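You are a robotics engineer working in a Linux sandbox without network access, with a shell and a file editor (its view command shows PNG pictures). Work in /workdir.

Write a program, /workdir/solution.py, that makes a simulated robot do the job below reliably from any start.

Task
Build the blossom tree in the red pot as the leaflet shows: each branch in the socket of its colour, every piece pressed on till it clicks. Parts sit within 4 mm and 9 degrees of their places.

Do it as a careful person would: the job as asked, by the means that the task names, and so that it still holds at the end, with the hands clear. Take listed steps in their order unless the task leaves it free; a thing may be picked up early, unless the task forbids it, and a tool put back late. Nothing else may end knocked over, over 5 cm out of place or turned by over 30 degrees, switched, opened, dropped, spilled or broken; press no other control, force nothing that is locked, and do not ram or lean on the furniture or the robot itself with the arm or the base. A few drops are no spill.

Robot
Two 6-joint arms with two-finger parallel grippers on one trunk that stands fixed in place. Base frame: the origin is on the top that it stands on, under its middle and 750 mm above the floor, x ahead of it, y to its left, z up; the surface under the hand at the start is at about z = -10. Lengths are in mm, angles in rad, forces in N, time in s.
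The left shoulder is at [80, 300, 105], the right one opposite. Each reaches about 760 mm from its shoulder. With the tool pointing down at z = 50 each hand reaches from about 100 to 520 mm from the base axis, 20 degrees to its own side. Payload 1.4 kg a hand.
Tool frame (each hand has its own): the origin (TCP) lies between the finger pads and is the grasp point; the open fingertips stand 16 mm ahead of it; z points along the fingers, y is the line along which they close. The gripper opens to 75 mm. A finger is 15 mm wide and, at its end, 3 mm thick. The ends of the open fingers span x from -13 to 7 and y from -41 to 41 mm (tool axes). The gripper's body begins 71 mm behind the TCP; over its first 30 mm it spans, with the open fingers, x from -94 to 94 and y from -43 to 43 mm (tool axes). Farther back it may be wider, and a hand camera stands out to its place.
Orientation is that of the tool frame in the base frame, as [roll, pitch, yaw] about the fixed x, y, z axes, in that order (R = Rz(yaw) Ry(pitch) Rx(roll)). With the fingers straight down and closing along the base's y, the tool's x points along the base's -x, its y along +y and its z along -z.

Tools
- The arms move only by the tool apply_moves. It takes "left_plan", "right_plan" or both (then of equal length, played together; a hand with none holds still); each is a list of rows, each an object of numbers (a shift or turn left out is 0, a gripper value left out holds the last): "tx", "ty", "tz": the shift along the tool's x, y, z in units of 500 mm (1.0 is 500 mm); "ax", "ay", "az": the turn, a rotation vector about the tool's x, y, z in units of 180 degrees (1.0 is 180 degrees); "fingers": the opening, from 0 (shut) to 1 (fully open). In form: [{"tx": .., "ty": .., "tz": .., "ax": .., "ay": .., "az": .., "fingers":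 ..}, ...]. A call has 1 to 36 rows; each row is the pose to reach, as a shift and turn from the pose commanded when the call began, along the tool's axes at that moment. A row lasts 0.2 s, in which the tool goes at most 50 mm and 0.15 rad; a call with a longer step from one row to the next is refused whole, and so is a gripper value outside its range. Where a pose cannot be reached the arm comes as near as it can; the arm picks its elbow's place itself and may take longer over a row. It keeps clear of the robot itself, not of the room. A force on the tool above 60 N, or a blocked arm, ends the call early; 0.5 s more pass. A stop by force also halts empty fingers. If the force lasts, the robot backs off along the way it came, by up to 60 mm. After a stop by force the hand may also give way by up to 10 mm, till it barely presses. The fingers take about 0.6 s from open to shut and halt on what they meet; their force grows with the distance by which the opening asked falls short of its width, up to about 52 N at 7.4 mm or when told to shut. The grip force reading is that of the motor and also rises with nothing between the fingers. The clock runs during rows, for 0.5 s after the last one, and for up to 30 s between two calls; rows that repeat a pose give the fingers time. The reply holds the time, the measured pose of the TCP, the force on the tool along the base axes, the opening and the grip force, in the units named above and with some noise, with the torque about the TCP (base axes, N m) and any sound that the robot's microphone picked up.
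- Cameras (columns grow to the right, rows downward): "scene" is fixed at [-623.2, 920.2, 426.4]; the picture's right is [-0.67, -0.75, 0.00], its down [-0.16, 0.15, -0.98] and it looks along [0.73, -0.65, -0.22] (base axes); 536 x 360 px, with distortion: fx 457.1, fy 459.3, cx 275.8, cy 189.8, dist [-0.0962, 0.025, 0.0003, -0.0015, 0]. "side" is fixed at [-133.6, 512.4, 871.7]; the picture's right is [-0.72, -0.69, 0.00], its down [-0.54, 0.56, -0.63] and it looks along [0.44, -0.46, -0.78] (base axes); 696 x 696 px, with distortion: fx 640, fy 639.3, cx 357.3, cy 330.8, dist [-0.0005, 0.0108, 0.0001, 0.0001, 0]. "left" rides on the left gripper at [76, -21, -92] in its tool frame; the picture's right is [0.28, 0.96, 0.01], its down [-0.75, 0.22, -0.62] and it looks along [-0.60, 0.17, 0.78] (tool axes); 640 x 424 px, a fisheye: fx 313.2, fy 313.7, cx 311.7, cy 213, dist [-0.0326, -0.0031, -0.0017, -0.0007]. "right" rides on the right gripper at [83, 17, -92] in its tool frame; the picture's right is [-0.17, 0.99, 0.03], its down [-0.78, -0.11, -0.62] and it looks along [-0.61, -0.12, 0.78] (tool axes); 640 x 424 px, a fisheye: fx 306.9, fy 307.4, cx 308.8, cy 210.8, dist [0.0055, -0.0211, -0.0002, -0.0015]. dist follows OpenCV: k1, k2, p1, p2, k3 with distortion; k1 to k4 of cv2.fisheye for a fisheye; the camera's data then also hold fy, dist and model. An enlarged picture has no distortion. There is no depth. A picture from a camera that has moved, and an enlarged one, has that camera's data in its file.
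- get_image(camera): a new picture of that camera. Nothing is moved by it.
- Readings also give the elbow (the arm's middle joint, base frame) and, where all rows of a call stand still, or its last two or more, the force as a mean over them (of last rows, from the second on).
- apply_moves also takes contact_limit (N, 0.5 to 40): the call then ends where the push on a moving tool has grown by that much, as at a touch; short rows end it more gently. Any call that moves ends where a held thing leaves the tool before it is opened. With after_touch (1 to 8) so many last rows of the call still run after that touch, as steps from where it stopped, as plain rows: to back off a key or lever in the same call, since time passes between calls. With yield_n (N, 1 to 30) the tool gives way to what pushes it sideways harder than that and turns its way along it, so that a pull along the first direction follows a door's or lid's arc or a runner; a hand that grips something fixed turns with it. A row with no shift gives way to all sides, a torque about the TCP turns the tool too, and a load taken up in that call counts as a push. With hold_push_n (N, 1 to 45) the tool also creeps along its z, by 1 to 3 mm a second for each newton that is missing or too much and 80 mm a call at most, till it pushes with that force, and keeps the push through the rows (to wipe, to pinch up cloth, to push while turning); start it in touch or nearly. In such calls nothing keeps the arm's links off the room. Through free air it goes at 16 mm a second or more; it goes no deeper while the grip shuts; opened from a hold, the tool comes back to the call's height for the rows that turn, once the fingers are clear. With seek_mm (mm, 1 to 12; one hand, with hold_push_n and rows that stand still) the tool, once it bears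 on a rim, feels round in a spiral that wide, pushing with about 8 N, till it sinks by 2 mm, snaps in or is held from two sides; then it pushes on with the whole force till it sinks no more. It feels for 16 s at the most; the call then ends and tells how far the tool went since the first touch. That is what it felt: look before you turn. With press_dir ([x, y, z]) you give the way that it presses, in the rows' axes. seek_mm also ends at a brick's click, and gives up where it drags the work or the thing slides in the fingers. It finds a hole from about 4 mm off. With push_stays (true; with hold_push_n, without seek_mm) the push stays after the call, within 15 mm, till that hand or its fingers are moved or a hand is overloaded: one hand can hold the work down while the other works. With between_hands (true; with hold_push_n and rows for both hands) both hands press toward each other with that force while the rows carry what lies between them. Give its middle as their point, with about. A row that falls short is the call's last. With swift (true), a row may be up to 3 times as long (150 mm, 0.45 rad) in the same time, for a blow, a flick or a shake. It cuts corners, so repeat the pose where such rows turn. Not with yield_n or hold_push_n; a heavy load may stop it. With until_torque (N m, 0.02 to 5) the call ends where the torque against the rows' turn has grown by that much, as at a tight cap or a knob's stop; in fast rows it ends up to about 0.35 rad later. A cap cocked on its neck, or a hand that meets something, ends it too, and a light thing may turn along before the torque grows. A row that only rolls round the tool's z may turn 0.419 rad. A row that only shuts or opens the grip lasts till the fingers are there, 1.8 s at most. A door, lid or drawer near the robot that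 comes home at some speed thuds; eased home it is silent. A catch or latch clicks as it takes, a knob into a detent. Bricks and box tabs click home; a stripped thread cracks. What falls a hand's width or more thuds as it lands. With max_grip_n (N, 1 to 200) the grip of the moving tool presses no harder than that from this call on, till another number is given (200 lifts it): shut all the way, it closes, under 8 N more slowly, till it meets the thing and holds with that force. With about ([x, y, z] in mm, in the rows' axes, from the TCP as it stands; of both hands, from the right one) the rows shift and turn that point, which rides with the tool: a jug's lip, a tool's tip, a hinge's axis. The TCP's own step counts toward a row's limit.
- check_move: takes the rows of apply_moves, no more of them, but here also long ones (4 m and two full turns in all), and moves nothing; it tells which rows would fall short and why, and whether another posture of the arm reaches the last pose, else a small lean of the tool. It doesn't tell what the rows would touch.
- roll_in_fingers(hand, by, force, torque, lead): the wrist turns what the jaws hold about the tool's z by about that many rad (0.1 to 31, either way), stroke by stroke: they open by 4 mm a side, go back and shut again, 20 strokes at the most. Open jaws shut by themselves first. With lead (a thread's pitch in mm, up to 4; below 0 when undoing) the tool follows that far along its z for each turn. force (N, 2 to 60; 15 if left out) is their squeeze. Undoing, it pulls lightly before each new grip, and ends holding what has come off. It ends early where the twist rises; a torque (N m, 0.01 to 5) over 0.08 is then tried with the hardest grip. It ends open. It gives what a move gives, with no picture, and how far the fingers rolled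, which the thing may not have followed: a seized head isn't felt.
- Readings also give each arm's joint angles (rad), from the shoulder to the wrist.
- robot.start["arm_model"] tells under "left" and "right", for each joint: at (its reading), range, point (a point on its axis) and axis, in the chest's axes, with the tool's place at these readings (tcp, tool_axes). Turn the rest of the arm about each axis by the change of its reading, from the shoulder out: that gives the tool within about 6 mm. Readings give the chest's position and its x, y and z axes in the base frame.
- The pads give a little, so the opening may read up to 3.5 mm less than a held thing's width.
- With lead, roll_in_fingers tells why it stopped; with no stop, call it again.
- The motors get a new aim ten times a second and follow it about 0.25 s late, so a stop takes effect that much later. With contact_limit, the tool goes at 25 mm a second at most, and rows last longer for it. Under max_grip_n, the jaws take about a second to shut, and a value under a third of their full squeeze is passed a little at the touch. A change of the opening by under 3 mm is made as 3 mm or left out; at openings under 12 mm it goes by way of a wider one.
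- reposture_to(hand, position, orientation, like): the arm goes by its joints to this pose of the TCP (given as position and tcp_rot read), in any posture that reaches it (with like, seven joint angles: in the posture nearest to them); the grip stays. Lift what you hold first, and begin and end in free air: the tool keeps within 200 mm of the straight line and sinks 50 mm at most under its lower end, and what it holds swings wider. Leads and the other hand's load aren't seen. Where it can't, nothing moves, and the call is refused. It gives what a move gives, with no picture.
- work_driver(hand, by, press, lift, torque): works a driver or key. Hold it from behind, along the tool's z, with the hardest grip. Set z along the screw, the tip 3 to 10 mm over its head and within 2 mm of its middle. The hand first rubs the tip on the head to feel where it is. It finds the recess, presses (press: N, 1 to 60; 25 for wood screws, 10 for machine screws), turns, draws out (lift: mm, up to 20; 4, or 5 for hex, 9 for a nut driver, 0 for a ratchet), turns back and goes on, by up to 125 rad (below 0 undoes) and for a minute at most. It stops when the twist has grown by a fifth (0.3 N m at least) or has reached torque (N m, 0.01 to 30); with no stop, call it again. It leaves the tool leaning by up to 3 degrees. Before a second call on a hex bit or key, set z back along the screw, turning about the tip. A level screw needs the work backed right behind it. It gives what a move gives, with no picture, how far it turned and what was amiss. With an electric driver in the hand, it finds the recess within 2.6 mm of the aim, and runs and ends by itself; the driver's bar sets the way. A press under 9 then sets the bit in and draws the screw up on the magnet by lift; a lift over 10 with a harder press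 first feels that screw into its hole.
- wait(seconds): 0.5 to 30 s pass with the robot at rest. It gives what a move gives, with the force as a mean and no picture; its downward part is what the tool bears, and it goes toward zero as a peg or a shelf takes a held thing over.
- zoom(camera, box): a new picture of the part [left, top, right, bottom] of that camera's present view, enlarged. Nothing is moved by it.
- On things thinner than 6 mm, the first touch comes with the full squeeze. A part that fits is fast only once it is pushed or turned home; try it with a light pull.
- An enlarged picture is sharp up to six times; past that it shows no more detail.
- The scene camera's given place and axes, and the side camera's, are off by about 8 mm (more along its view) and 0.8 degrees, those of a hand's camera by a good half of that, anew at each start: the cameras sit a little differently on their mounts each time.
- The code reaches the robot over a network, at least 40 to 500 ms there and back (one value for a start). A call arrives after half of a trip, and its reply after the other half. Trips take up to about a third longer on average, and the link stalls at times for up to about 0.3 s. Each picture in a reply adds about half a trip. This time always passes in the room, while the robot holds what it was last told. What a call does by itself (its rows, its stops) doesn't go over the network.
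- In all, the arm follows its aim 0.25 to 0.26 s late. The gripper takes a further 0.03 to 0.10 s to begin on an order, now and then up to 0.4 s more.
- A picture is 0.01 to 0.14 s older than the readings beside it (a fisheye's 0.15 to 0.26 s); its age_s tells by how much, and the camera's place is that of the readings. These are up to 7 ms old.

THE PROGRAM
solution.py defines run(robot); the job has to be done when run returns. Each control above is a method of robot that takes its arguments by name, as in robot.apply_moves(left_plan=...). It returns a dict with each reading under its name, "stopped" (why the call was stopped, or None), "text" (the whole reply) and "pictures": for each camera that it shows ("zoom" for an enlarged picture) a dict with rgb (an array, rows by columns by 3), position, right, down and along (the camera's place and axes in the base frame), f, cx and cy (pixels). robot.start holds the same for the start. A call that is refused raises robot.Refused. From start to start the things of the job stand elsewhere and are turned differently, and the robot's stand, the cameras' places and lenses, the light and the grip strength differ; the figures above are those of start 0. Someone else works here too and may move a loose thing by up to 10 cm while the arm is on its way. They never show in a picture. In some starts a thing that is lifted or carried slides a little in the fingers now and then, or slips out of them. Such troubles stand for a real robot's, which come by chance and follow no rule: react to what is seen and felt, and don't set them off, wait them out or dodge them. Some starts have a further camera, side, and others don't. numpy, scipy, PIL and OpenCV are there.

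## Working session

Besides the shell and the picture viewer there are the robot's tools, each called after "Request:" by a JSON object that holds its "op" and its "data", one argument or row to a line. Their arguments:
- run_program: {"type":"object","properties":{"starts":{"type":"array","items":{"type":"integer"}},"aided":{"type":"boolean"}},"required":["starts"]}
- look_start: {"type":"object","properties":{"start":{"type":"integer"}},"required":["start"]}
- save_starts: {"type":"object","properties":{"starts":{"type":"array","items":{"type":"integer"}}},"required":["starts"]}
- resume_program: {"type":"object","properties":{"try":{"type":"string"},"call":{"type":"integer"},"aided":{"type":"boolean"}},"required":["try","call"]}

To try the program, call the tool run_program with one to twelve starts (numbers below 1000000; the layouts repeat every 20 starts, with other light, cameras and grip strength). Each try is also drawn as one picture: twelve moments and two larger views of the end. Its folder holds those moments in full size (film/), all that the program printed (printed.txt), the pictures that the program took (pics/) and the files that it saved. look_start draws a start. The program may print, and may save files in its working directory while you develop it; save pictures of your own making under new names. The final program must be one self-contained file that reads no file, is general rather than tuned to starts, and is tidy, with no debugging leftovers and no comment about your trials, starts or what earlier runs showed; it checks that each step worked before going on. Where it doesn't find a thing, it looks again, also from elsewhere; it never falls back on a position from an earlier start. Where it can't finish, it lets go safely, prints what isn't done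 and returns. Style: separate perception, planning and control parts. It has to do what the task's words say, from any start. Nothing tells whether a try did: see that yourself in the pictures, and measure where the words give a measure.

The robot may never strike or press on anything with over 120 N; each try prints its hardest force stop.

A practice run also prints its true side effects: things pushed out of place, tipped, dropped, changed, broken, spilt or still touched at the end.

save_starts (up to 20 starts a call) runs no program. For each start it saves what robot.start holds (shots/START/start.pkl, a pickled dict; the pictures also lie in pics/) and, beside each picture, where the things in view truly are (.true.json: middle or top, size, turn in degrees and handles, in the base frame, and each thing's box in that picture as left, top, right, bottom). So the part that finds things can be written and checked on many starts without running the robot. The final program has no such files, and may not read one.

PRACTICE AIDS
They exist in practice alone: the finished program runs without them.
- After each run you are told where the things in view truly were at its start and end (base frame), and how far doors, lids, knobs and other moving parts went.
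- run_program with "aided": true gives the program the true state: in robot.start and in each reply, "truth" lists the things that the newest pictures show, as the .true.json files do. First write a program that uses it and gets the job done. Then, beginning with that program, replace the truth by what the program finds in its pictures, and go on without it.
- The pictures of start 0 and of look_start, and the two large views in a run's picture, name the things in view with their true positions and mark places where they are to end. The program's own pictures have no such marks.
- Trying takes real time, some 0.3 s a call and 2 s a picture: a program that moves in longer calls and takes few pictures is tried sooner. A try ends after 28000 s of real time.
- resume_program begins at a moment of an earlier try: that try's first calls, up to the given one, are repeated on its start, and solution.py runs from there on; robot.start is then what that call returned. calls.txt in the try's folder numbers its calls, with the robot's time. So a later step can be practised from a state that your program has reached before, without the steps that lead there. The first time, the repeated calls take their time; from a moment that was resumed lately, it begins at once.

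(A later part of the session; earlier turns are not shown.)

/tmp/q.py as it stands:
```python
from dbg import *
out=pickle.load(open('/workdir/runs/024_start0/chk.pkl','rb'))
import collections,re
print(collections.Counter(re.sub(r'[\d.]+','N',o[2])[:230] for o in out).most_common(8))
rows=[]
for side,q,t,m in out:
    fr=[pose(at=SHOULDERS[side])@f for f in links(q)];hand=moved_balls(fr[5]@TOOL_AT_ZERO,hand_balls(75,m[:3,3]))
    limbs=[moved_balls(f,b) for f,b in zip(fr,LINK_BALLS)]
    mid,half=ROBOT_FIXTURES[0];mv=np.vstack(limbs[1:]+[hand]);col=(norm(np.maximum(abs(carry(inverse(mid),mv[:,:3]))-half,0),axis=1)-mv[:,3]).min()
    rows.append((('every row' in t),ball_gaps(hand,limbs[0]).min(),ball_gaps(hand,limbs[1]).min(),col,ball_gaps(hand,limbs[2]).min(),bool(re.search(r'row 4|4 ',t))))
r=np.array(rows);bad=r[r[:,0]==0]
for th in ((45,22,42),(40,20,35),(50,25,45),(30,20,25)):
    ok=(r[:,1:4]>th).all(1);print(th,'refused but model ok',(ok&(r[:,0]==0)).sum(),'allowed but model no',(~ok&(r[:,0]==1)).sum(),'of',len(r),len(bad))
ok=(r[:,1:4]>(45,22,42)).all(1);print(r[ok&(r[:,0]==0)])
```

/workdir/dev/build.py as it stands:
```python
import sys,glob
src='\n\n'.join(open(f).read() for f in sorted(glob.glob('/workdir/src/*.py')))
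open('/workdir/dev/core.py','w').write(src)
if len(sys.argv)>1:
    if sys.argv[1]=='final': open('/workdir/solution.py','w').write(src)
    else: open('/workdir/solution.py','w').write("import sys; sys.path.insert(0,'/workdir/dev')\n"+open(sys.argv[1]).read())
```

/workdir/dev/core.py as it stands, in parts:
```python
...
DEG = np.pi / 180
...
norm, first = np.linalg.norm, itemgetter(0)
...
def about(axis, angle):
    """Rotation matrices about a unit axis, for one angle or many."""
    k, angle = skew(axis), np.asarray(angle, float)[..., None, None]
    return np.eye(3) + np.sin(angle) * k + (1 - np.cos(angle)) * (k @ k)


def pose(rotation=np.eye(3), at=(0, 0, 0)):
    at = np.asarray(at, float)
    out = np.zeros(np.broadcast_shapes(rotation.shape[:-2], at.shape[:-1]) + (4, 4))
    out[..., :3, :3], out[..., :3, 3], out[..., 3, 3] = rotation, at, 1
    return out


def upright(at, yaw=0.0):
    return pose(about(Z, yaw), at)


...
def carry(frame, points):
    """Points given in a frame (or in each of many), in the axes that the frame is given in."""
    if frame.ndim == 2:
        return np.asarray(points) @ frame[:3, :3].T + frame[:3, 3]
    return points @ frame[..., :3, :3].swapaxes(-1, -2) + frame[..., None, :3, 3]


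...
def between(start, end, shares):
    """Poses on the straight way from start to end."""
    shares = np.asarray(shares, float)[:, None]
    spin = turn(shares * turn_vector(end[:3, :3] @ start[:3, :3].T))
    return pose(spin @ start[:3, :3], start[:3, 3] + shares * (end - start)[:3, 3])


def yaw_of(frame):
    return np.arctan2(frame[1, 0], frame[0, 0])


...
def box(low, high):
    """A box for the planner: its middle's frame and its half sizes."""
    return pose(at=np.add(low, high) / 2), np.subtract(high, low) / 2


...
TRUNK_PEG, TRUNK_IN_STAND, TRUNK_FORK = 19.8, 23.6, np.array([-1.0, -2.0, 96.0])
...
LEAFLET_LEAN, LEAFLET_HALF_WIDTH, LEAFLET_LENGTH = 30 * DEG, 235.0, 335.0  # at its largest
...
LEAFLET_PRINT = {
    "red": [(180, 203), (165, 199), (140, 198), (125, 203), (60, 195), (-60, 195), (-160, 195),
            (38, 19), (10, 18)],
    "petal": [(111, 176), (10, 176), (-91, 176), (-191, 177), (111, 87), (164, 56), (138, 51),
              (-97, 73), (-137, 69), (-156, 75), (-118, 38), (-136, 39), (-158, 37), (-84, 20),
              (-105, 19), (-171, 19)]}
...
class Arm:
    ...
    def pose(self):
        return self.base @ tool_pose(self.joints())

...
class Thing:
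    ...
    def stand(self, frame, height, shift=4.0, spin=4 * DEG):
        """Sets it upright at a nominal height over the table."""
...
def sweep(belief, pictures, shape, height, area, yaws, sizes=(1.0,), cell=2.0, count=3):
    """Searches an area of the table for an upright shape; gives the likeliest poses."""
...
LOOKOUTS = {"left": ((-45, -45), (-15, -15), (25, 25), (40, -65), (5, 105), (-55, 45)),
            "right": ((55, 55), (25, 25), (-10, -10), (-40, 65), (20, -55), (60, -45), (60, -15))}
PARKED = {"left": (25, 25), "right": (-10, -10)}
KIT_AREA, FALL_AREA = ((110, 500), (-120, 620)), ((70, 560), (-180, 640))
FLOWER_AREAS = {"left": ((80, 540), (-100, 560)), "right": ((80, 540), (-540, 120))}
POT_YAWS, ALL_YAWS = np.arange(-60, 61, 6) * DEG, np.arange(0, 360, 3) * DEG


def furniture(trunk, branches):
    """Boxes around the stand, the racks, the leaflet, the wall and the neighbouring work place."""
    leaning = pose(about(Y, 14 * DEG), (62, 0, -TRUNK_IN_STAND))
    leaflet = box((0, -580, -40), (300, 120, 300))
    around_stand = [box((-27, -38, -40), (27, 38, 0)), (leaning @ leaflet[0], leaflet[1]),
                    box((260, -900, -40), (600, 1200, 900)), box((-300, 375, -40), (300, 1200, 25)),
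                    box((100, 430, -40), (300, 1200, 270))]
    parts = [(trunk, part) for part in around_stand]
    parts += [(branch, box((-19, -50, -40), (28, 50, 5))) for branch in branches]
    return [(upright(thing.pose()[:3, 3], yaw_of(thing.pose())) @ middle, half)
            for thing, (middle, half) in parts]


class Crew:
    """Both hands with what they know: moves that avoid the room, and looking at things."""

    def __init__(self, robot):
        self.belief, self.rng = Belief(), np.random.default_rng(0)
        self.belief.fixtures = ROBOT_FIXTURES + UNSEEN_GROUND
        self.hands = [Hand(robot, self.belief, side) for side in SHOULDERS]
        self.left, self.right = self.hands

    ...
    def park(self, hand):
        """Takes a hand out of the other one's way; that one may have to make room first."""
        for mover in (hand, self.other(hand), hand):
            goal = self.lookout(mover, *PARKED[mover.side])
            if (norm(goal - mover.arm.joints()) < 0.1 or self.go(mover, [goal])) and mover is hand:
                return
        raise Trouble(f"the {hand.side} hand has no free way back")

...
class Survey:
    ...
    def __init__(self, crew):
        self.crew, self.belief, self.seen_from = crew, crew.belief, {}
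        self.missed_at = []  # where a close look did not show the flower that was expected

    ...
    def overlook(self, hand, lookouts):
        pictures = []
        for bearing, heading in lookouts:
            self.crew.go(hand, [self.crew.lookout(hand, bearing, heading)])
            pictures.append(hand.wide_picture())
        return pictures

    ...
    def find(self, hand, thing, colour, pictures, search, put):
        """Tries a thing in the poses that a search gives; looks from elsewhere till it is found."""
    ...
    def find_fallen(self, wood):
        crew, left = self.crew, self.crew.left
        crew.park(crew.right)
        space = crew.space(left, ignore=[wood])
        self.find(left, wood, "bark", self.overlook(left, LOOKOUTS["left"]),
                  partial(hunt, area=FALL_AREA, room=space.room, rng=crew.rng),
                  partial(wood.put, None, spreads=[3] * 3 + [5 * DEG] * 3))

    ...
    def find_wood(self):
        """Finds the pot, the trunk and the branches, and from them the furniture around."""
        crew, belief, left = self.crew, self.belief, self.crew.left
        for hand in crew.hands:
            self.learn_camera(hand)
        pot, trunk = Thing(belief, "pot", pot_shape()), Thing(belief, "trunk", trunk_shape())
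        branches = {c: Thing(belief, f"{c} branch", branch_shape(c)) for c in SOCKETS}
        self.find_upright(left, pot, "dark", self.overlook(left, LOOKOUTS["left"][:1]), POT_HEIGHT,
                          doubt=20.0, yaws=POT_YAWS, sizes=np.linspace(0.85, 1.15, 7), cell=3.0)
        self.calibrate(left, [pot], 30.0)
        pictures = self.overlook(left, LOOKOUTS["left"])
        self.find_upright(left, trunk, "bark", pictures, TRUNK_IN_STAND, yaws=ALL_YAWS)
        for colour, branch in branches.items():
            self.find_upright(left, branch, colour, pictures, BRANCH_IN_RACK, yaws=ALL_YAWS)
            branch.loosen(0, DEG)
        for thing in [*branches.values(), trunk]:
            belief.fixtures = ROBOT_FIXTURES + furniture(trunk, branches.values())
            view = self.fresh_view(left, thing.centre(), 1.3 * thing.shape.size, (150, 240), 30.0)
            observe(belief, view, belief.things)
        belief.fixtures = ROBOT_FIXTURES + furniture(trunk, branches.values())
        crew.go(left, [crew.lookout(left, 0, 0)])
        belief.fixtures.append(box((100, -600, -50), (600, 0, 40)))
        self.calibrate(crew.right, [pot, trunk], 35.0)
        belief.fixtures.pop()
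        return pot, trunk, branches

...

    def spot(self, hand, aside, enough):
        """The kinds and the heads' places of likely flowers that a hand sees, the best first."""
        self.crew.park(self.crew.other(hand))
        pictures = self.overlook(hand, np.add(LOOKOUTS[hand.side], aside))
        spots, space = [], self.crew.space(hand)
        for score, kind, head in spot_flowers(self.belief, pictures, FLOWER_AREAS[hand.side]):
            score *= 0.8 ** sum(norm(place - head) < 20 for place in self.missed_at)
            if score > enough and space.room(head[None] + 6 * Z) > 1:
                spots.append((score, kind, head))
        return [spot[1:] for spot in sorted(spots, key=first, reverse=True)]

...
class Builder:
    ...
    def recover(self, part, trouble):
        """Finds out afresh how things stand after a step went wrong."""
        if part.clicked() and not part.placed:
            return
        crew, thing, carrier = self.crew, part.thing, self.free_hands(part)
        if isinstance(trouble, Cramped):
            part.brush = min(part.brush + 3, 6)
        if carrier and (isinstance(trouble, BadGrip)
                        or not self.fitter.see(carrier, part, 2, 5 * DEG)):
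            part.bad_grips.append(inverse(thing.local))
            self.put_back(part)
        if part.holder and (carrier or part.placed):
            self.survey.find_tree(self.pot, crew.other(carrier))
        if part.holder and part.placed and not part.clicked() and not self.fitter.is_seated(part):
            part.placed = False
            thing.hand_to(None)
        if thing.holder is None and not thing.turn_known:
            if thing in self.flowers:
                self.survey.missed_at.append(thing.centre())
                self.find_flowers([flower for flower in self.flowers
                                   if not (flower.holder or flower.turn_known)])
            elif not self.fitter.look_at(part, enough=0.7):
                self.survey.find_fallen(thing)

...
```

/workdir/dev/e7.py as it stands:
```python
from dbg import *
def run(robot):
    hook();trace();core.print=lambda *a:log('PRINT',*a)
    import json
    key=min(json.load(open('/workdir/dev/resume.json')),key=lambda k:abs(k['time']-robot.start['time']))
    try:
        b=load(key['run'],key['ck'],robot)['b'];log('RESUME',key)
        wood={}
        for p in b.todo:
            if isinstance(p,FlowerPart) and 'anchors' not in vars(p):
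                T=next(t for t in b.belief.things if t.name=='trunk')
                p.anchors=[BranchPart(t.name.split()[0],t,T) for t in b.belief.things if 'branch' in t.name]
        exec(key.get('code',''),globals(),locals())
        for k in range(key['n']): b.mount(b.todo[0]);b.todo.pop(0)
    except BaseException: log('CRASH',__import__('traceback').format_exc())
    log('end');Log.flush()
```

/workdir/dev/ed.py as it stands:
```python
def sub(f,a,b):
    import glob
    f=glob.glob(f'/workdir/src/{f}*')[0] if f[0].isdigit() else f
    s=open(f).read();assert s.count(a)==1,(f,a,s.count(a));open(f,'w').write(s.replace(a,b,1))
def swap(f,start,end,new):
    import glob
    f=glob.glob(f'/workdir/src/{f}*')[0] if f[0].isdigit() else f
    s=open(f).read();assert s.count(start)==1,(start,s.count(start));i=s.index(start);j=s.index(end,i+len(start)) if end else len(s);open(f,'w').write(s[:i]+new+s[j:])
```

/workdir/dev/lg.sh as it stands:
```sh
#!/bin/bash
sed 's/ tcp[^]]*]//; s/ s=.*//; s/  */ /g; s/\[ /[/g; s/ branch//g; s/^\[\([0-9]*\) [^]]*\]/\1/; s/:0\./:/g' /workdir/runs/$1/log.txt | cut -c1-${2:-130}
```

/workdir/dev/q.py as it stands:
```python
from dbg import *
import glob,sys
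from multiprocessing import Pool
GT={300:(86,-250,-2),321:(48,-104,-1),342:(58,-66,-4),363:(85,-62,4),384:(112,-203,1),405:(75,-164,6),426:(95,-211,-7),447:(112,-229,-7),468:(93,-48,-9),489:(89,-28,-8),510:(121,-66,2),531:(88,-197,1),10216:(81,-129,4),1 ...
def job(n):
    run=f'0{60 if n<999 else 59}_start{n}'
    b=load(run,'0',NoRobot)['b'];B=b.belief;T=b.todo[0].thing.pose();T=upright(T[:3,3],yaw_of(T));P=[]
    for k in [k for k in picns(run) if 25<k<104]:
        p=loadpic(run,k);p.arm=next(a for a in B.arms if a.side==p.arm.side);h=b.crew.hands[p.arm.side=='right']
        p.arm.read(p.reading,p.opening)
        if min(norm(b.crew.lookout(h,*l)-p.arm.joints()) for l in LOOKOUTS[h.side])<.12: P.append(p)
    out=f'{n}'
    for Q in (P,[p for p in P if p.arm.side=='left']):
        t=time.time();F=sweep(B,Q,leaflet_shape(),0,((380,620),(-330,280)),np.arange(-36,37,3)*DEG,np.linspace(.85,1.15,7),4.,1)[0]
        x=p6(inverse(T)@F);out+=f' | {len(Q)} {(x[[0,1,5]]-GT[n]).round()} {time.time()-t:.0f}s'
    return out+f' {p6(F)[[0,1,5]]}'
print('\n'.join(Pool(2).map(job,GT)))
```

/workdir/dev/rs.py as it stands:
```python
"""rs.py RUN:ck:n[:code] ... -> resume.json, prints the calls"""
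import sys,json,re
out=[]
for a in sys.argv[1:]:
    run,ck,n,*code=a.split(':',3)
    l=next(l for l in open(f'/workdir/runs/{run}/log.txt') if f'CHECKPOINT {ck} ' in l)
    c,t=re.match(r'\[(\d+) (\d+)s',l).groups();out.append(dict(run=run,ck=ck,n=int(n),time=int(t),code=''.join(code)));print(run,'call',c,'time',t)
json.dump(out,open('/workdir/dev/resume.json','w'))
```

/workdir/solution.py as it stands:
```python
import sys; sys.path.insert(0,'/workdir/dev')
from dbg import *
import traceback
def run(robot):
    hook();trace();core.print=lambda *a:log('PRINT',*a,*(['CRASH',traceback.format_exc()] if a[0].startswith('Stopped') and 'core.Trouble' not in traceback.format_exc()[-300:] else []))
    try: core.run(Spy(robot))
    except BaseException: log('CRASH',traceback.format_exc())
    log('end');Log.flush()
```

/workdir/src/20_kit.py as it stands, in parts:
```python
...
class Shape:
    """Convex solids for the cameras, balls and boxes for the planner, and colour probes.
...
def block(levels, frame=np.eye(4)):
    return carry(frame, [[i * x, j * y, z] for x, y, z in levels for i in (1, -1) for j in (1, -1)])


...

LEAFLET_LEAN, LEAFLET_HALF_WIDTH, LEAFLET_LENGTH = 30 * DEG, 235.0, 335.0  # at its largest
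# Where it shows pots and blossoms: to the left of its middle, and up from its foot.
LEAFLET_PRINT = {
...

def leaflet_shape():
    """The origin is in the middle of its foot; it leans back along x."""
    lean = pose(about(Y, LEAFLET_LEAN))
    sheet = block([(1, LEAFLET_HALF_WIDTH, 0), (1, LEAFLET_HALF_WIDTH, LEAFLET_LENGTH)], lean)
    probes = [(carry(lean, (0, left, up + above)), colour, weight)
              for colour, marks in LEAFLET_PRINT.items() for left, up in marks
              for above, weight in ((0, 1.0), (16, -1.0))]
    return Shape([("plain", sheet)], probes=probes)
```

```bash
cd /workdir/dev; cat ed.py; sed -i 's/for Q in (P,\[p for p in P if p.arm.side==.left.\]):/for Q in (P[::2],P[1::2]):/; s/if 25<k<104\]/if (757<k<812 if n==489 else 25<k<104)]/' q.py; timeout 570 python3 q.py
```

```text
def sub(f,a,b):
    import glob
    f=glob.glob(f'/workdir/src/{f}*')[0] if f[0].isdigit() else f
    s=open(f).read();assert s.count(a)==1,(f,a,s.count(a));open(f,'w').write(s.replace(a,b,1))
def swap(f,start,end,new):
    import glob
    f=glob.glob(f'/workdir/src/{f}*')[0] if f[0].isdigit() else f
    s=open(f).read();assert s.count(start)==1,(start,s.count(start));i=s.index(start);j=s.index(end,i+len(start)) if end else len(s);open(f,'w').write(s[:i]+new+s[j:])
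300 | 7 [10. -0. -2.] 2s | 6 [-99.  39.  -8.] 2s [396. -62.  -6.]
321 | 7 [ 7.  1. -2.] 2s | 6 [ 7.  1. -2.] 2s [456. -14.  -6.]
342 | 7 [ 6.  2. -1.] 2s | 6 [ 2.  2. -1.] 1s [444. 102.   3.]
363 | 7 [ 3.  5. -1.] 2s | 6 [ 3.  1. -1.] 1s [500. 102.   9.]
384 | 7 [ 4. -1.  0.] 2s | 6 [4. 3. 0.] 1s [ 504. -110.    0.]
405 | 7 [ 3.  1. -0.] 2s | 6 [ 3.  1. -0.] 2s [416. -86.   6.]
426 | 7 [10. -1. -2.] 2s | 6 [ 9.  6. -2.] 2s [ 456. -202.  -21.]
447 | 7 [ 5.  2. -1.] 2s | 6 [ 5.  2. -1.] 2s [ 492. -210.  -18.]
468 | 7 [ 9.  9. -2.] 1s | 6 [-163. -328.   -5.] 1s [ 384. -178.    0.]
489 | 7 [ 7.  3. -1.] 2s | 6 [ 7.  3. -1.] 1s [484. 138.  -3.]
510 | 7 [8. 1. 1.] 2s | 6 [12.  1. -2.] 2s [548.  66.   0.]
531 | 10 [ 8. -3. -1.] 3s | 9 [ 9.  0. -1.] 2s [508.  54.  15.]
10216 | 7 [ 6.  4. -1.] 2s | 6 [ 6.  4. -1.] 1s [488.  90.  15.]
11217 | 7 [ 4. -2. -1.] 2s | 6 [ 4. -2. -1.] 1s [468. 114.   0.]
12219 | 7 [ 2.  5. -2.] 2s | 6 [ 2.  5. -2.] 1s [492. -42. -24.]
8213 | 7 [ 3. -2. -0.] 2s | 6 [ 7. -2. -0.] 1s [504.  62.   6.]
9214 | 7 [ 7. -1. -1.] 2s | 6 [ 7. -1. -1.] 2s [ 472. -146.    3.]
```

```bash
cd /workdir/dev; python3 - <<'E'
from ed import *
sub('20','LEAFLET_LEAN, LEAFLET_HALF_WIDTH, LEAFLET_LENGTH = 30 * DEG, 235.0, 335.0  # at its largest\n# Where it shows','# Where the leaflet shows')
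swap('20','def leaflet_shape():',None,'''def leaning_box(lean, low, high):
    middle, half = box(low, high)
    return pose(about(Y, lean)) @ middle, half


def leaflet_shape(lean=30 * DEG):
    """The origin is in the middle of its foot.  The box holds the largest one, with its prop."""
    sheet = pose(about(Y, lean))
    probes = [(carry(sheet, (0, left, up + above)), colour, weight)
              for colour, marks in LEAFLET_PRINT.items() for left, up in marks
              for above, weight in ((0, 1.0), (16, -1.0))]
    return Shape([("plain", block([(1, 210, 0), (1, 210, 303)], sheet))], probes=probes,
                 boxes=[leaning_box(lean, (-14, -238, -40), (300, 238, 340))])
''')
swap('60','def furniture(trunk, branches):','class Crew:','''def furniture(trunk, branches):
    """Boxes around the racks, the stand, the wall, the neighbouring work place and, lastly, all the
    room where the leaflet may stand."""
    middle, half = leaning_box(14 * DEG, (0, -580, -40), (300, 120, 300))
    around_stand = [box((-27, -38, -40), (27, 38, 0)), box((260, -900, -40), (600, 1200, 900)),
                    box((-300, 375, -40), (300, 1200, 25)), box((100, 430, -40), (300, 1200, 270)),
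                    (pose(at=(62, 0, -TRUNK_IN_STAND)) @ middle, half)]
    parts = [(branch, box((-19, -50, -40), (28, 50, 5))) for branch in branches]
    parts += [(trunk, part) for part in around_stand]
    return [(upright(thing.pose()[:3, 3], yaw_of(thing.pose())) @ middle, half)
            for thing, (middle, half) in parts]


''')
sub('60','''KIT_AREA, FALL_AREA = ((110, 500), (-120, 620)), ((70, 560), (-180, 640))
FLOWER_AREAS = {"left": ((80, 540), (-100, 560)), "right": ((80, 540), (-540, 120))}
''','''KIT_AREA, FALL_AREA = ((110, 500), (-120, 620)), ((70, 560), (-180, 640))
FLOWER_AREAS = {"left": ((80, 560), (-100, 560)), "right": ((80, 560), (-540, 120))}
LEAFLET_AREA, LEAFLET_YAWS = ((380, 620), (-330, 280)), np.arange(-36, 37, 3) * DEG
''')
sub('60','POT_YAWS, ALL_YAWS = np.arange(-60, 61, 6) * DEG, np.arange(0, 360, 3) * DEG\n','POT_YAWS, ALL_YAWS = np.arange(-60, 61, 6) * DEG, np.arange(0, 360, 3) * DEG\nSIZES = np.linspace(0.85, 1.15, 7)\n')
sub('60','sizes=np.linspace(0.85, 1.15, 7), cell','sizes=SIZES, cell')
sub('60','''    def spot(self, hand, aside, enough):
        """The kinds and the heads' places of likely flowers that a hand sees, the best first."""
        self.crew.park(self.crew.other(hand))
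        pictures = self.overlook(hand, np.add(LOOKOUTS[hand.side], aside))
        spots, space = [], self.crew.space(hand)
''','''    def look_round(self, hand, aside=0):
        self.crew.park(self.crew.other(hand))
        return self.overlook(hand, np.add(LOOKOUTS[hand.side], aside))

    def find_leaflet(self):
        """Frees the room that was kept for the leaflet, but for where two searches both find it."""
        if self.leaflet is None:
            shape, aside = leaflet_shape(), self.crew.rng.uniform(-12, 12)
            pictures = [view for hand in self.crew.hands for view in self.look_round(hand, aside)]
            one, other = (sweep(self.belief, views, shape, 0, LEAFLET_AREA, LEAFLET_YAWS, SIZES,
                                cell=4.0)[0] for views in (pictures[::2], pictures[1::2]))
            if norm(one - other) < 20:
                (middle, half), self.leaflet = shape.boxes[0], between(one, other, [0.5])[0]
                self.belief.fixtures[-1] = self.leaflet @ middle, half

    def spot(self, hand, aside, enough):
        """The kinds and the heads' places of likely flowers that a hand sees, the best first."""
        pictures, spots, space = self.look_round(hand, aside), [], self.crew.space(hand)
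''')
sub('60','''        self.crew, self.belief, self.seen_from = crew, crew.belief, {}
''','''        self.crew, self.belief, self.seen_from, self.leaflet = crew, crew.belief, {}, None
''')
sub('60','''        crew, left = self.crew, self.crew.left
        crew.park(crew.right)
        space = crew.space(left, ignore=[wood])
        self.find(left, wood, "bark", self.overlook(left, LOOKOUTS["left"]),
''','''        crew, left = self.crew, self.crew.left
        pictures, space = self.look_round(left), crew.space(left, ignore=[wood])
        self.find(left, wood, "bark", pictures,
''')
sub('80','''            part.brush = min(part.brush + 3, 6)
''','''            part.brush = min(part.brush + 2, 6)
            self.survey.find_leaflet()
''')
E
grep -n "^def between" -A8 ../src/00*; python3 build.py; python3 lint.py; grep -n "def viewpoints" -A40 ../src/40_planning.py | cut -d- -f2-; grep -n "^def way_out" -A200 ../src/40_planning.py | cut -d- -f2- | sed '/^def viewpoints/,$d'
```

```text
86:def between(start, end, shares):
87-    """Poses on the straight way from start to end."""
88-    shares = np.asarray(shares, float)[:, None]
89-    spin = turn(shares * turn_vector(end[:3, :3] @ start[:3, :3].T))
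90-    return pose(spin @ start[:3, :3], start[:3, 3] + shares * (end - start)[:3, 3])
91-
92-
93-def yaw_of(frame):
94-    return np.arctan2(frame[1, 0], frame[0, 0])
unused []
158:def viewpoints(space, target, distance, gap, rng, cost=None, spare=25.0, aside=0.3, count=6000):
    """Postures from which the arm's camera sees a target past its fingers, the best first.

    cost(joints, directions) rates postures; by default the nearest one is the best.
    """
    arm = space.arm
    outward = target - arm.base[:3, 3]
    turns = tool_turn(np.arctan2(outward[1], outward[0]) + rng.uniform(-1.9, 1.9, count),
                      rng.uniform(-0.3, 1.0, count), rng.normal(0, 0.25, count))
    rays = unit(rng.uniform([-aside, -0.42, 1], [aside, -0.2, 1], (count, 3)))
    in_tool = carry(arm.mount, rays * rng.uniform(*distance, (count, 1)))
    tools = pose(turns, target - (turns @ in_tool[..., None])[..., 0])
    joints = arm.joints_for(tools)
    usable = (arm.room(joints) > 2 * JOINT_MARGIN) & (abs(joints[:, 4]) < 1.1)
    joints, eyes = joints[usable], (tools[usable] @ arm.mount)[:, :3, 3]
    costs = cost(joints, unit(target - eyes)) if cost else norm(joints - arm.joints(), axis=1)
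    for i in np.argsort(costs):
        if space.clearance(joints[i])[0] >= gap and space.in_sight(eyes[i], target, spare):
            yield joints[i]


def fingertips_at(point, headings, tilts, rolls=(0,)):
    """Tool poses with the fingers' ends at a point, for all combinations of angles in degrees."""
    angles = np.meshgrid(headings, tilts, rolls, indexing="ij")
    return pose(tool_turn(*(a.ravel() * DEG for a in angles)), point) @ pose(at=-FINGERTIP)


def fingertips_on(point):
    """Tool poses in which the lowest corner of the shut fingers rests on a point."""
    tools = fingertips_at((0, 0, 0), range(0, 360, 10), range(-25, 41, 5), range(-24, 25, 6))
    corners = carry(tools, FINGERTIP + block([(3.8, 0.9, -1.8)]))
    lowest = corners[np.arange(len(tools)), corners[..., 2].argmin(1)]
    return pose(at=point - lowest + 1.8 * Z) @ tools


def overlean(down, grips):
    """By how much the tool would lean too far if a direction in a thing's axes pointed down."""
    return np.maximum(angle_between(down, grips[..., :3, 2]) - FLATTEST, 0)


def laid_down(thing, down, grips):
208:def way_out(space, tool, enough=AMPLE):
    """The straight way back from a tool pose that keeps most clear: its clearance and the way."""
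    back, best = -tool[:3, 2], (-np.inf, None)
    for way in 40 * unit(np.array([Z + back, Z, back, back + tool[:3, 0]])):
        along = space.clearance(space.arm.joints_for(pose(at=np.outer([0.25, 0.5, 1], way)) @ tool))
        best = max(best, (min(along.min(), 0.7 * along[-1]), way), key=first)
        if best[0] >= enough and along[-1] > 11:
            break
    return best


def strain(arm, joints, point, force):
    """How far past the joints their aims have to lie for a force at a point."""
    frames, torques = [arm.base @ frame for frame in links(joints)], []
    for frame, axis, pivot in zip(frames, JOINT_AXES, JOINT_POINTS):
        lever = point - frame[..., :3, :3] @ pivot - frame[..., :3, 3]
        torques.append((np.cross(lever, force) * (frame[..., :3, :3] @ axis)).sum(-1))
    return np.stack(torques, -1) / JOINT_STIFFNESS


def rate_pressing(space, tools, point, force):
    """Rates from 0 to 1 how well the arm can press down on a point from each of some tool poses."""
    joints = space.arm.joints_for(tools)
    past = strain(space.arm, joints, point, -force * Z)
    possible = space.arm.room(joints + past) > 0.002 * force
    possible[possible] = space.leeway((joints + past)[possible]) > 0
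    return np.where(possible, np.exp(-(norm(past, axis=1) / 0.55) ** 2), 0)


def rate_tools(space, tools, rise, weights=1.0):
    """Rates tool poses to work at, from 0 (unusable) to their weights."""
    arm = space.arm
    joints = arm.joints_for(tools)
    room = np.minimum(arm.room(joints), arm.room(arm.joints_for(raised(tools, rise))))
    bent = np.clip((joints[:, 2] - JOINT_LOW[2] - 0.3) / 0.3, 0, 1)
    usable = (room > JOINT_MARGIN) & (abs(joints[:, 4]) < 1.1)
    ratings = np.where(usable, weights * np.tanh(room / 0.17) * bent, 0)
    ratings[ratings > 0] *= np.clip(space.leeway(joints[ratings > 0]) / 6, 0, 1)
    chosen = np.flatnonzero(ratings)
    for i, gap in zip(chosen, np.minimum(space.gap(joints[chosen]), AMPLE)):
        if gap > 1:
            gap = min(gap, way_out(space, tools[i], gap)[0])
        ratings[i] *= max(gap - 1, 0) / (AMPLE - 1)
    return ratings


def rate_regrips(space, tools):
    """Rates how well what topples as it is let go can be taken again from straight above."""
    tips, ahead = carry(tools, FINGERTIP[None])[:, 0], tools[:, :3, 2]
    plumb = pose(towards(ahead, -Z, angle_between(ahead, -Z)), tips + 5 * Z) @ pose(at=-tips)
    return rate_tools(space, plumb @ tools, 10)


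def novelty(tools, tried):
    """Rates from 0 to 1 how unlike some poses are to those that were tried in vain."""
    return np.prod([np.tanh(0.1 + norm(turn_vector(inverse(bad) @ tools), axis=1) / 0.4)
                    for bad in tried], 0)


def rate_presses(space, point, force):
    """Tool poses for pressing on a point with the shut fingers, and their ratings.

    A pose that allows only a part of the force is rated low.
    """
    tools = fingertips_on(point)
    weights = [share**4 * rate_pressing(space, tools, point, share * force)
               for share in (1, 0.8, 0.65, 0.5)]
    return tools, rate_tools(space, raised(tools, 8), 10, np.max(weights, 0))
```

```bash
cd /workdir/dev; python3 rs.py "060_start489:17:2:b.survey.leaflet=None;F=b.belief.fixtures;F.append(F.pop(3))"; python3 build.py e7.py; cat ev.sh
```

```text
060_start489 call 875 time 1955
#!/bin/bash
# ev.sh RUN from to [width]: condensed log
./lg.sh $1 400 | awk -v a=$2 -v b=$3 '$1>=a && $1<=b' | grep -v "TROUBLE in \(advance\|line\|pick\|insert\|bring\|recover\)\|REPLY {'stopped\|CHECKPOINT\|${5:-zzzz}" | sed 's/; the commanded pose is now the measured one//; s/clicked=//; s/blossom/bl/g; s/ on the / /' | cut -c1-${4:-120}
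```

Request:
{"op": "resume_program", "data": {
  "try": "060_start489",
  "call": 875
}}

```text
start 489: the program ran to its end; ended at 2455 s after 169 calls; force stops 0; side effects: none; picture: runs/061_start489/film.png
truly, at the start (base frame, mm): tree trunk middle [396.0, 165.0, 74.0], turned -86.0 degrees; red banded branch middle [246.0, 436.0, 32.0], turned -58.0 degrees; blue banded branch middle [346.0, 311.0, 32.0], turned 69.0 degrees; white banded branch middle [335.0, 450.0, 32.0], turned -134.0 degrees; green banded branch middle [255.0, 311.0, 32.0], turned 142.0 degrees; yellow blossom middle [299.0, -111.0, 14.0], turned -75.0 degrees; yellow blossom middle [408.0, -168.0, 14.0], turned -77.0 degrees; yellow blossom middle [353.0, -175.0, 14.0], turned -77.0 degrees; yellow blossom middle [380.0, -317.0, 14.0], turned -94.0 degrees; green leaf sprig middle [310.0, -224.0, 14.0], turned -76.0 degrees; yellow blossom middle [361.0, -226.0, 14.0], turned -102.0 degrees; yellow blossom middle [301.0, -345.0, 14.0], turned -84.0 degrees; green leaf sprig middle [313.0, -154.0, 14.0], turned -67.0 degrees; yellow blossom middle [337.0, -284.0, 14.0], turned -93.0 degrees; yellow blossom middle [403.0, -279.0, 14.0], turned -87.0 degrees; green leaf sprig middle [294.0, -289.0, 14.0], turned -95.0 degrees
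truly, at the end (base frame, mm): tree trunk middle [303.0, 130.0, 94.0], turned -89.0 degrees; red banded branch middle [264.0, 60.0, 92.0], turned -90.0 degrees; blue banded branch middle [264.0, 196.0, 102.0], turned -88.0 degrees; white banded branch middle [352.0, 84.0, 117.0], turned -90.0 degrees; green banded branch middle [347.0, 177.0, 127.0], turned -88.0 degrees; yellow blossom middle [329.0, 196.0, 162.0], turned -12.0 degrees; yellow blossom middle [295.0, 105.0, 162.0], turned -77.0 degrees; yellow blossom middle [387.0, 54.0, 147.0], turned -38.0 degrees; yellow blossom middle [241.0, 184.0, 137.0], turned -57.0 degrees; green leaf sprig middle [336.0, 62.0, 141.0], turned -8.0 degrees; yellow blossom middle [242.0, 239.0, 132.0], turned -71.0 degrees; yellow blossom middle [286.0, 48.0, 128.0], turned -1.0 degrees; green leaf sprig middle [288.0, 209.0, 126.0], turned -44.0 degrees; yellow blossom middle [240.0, 15.0, 122.0], turned -8.0 degrees; yellow blossom middle [370.0, 103.0, 153.0], turned -5.0 degrees; green leaf sprig middle [239.0, 71.0, 116.0], turned -7.0 degrees
```

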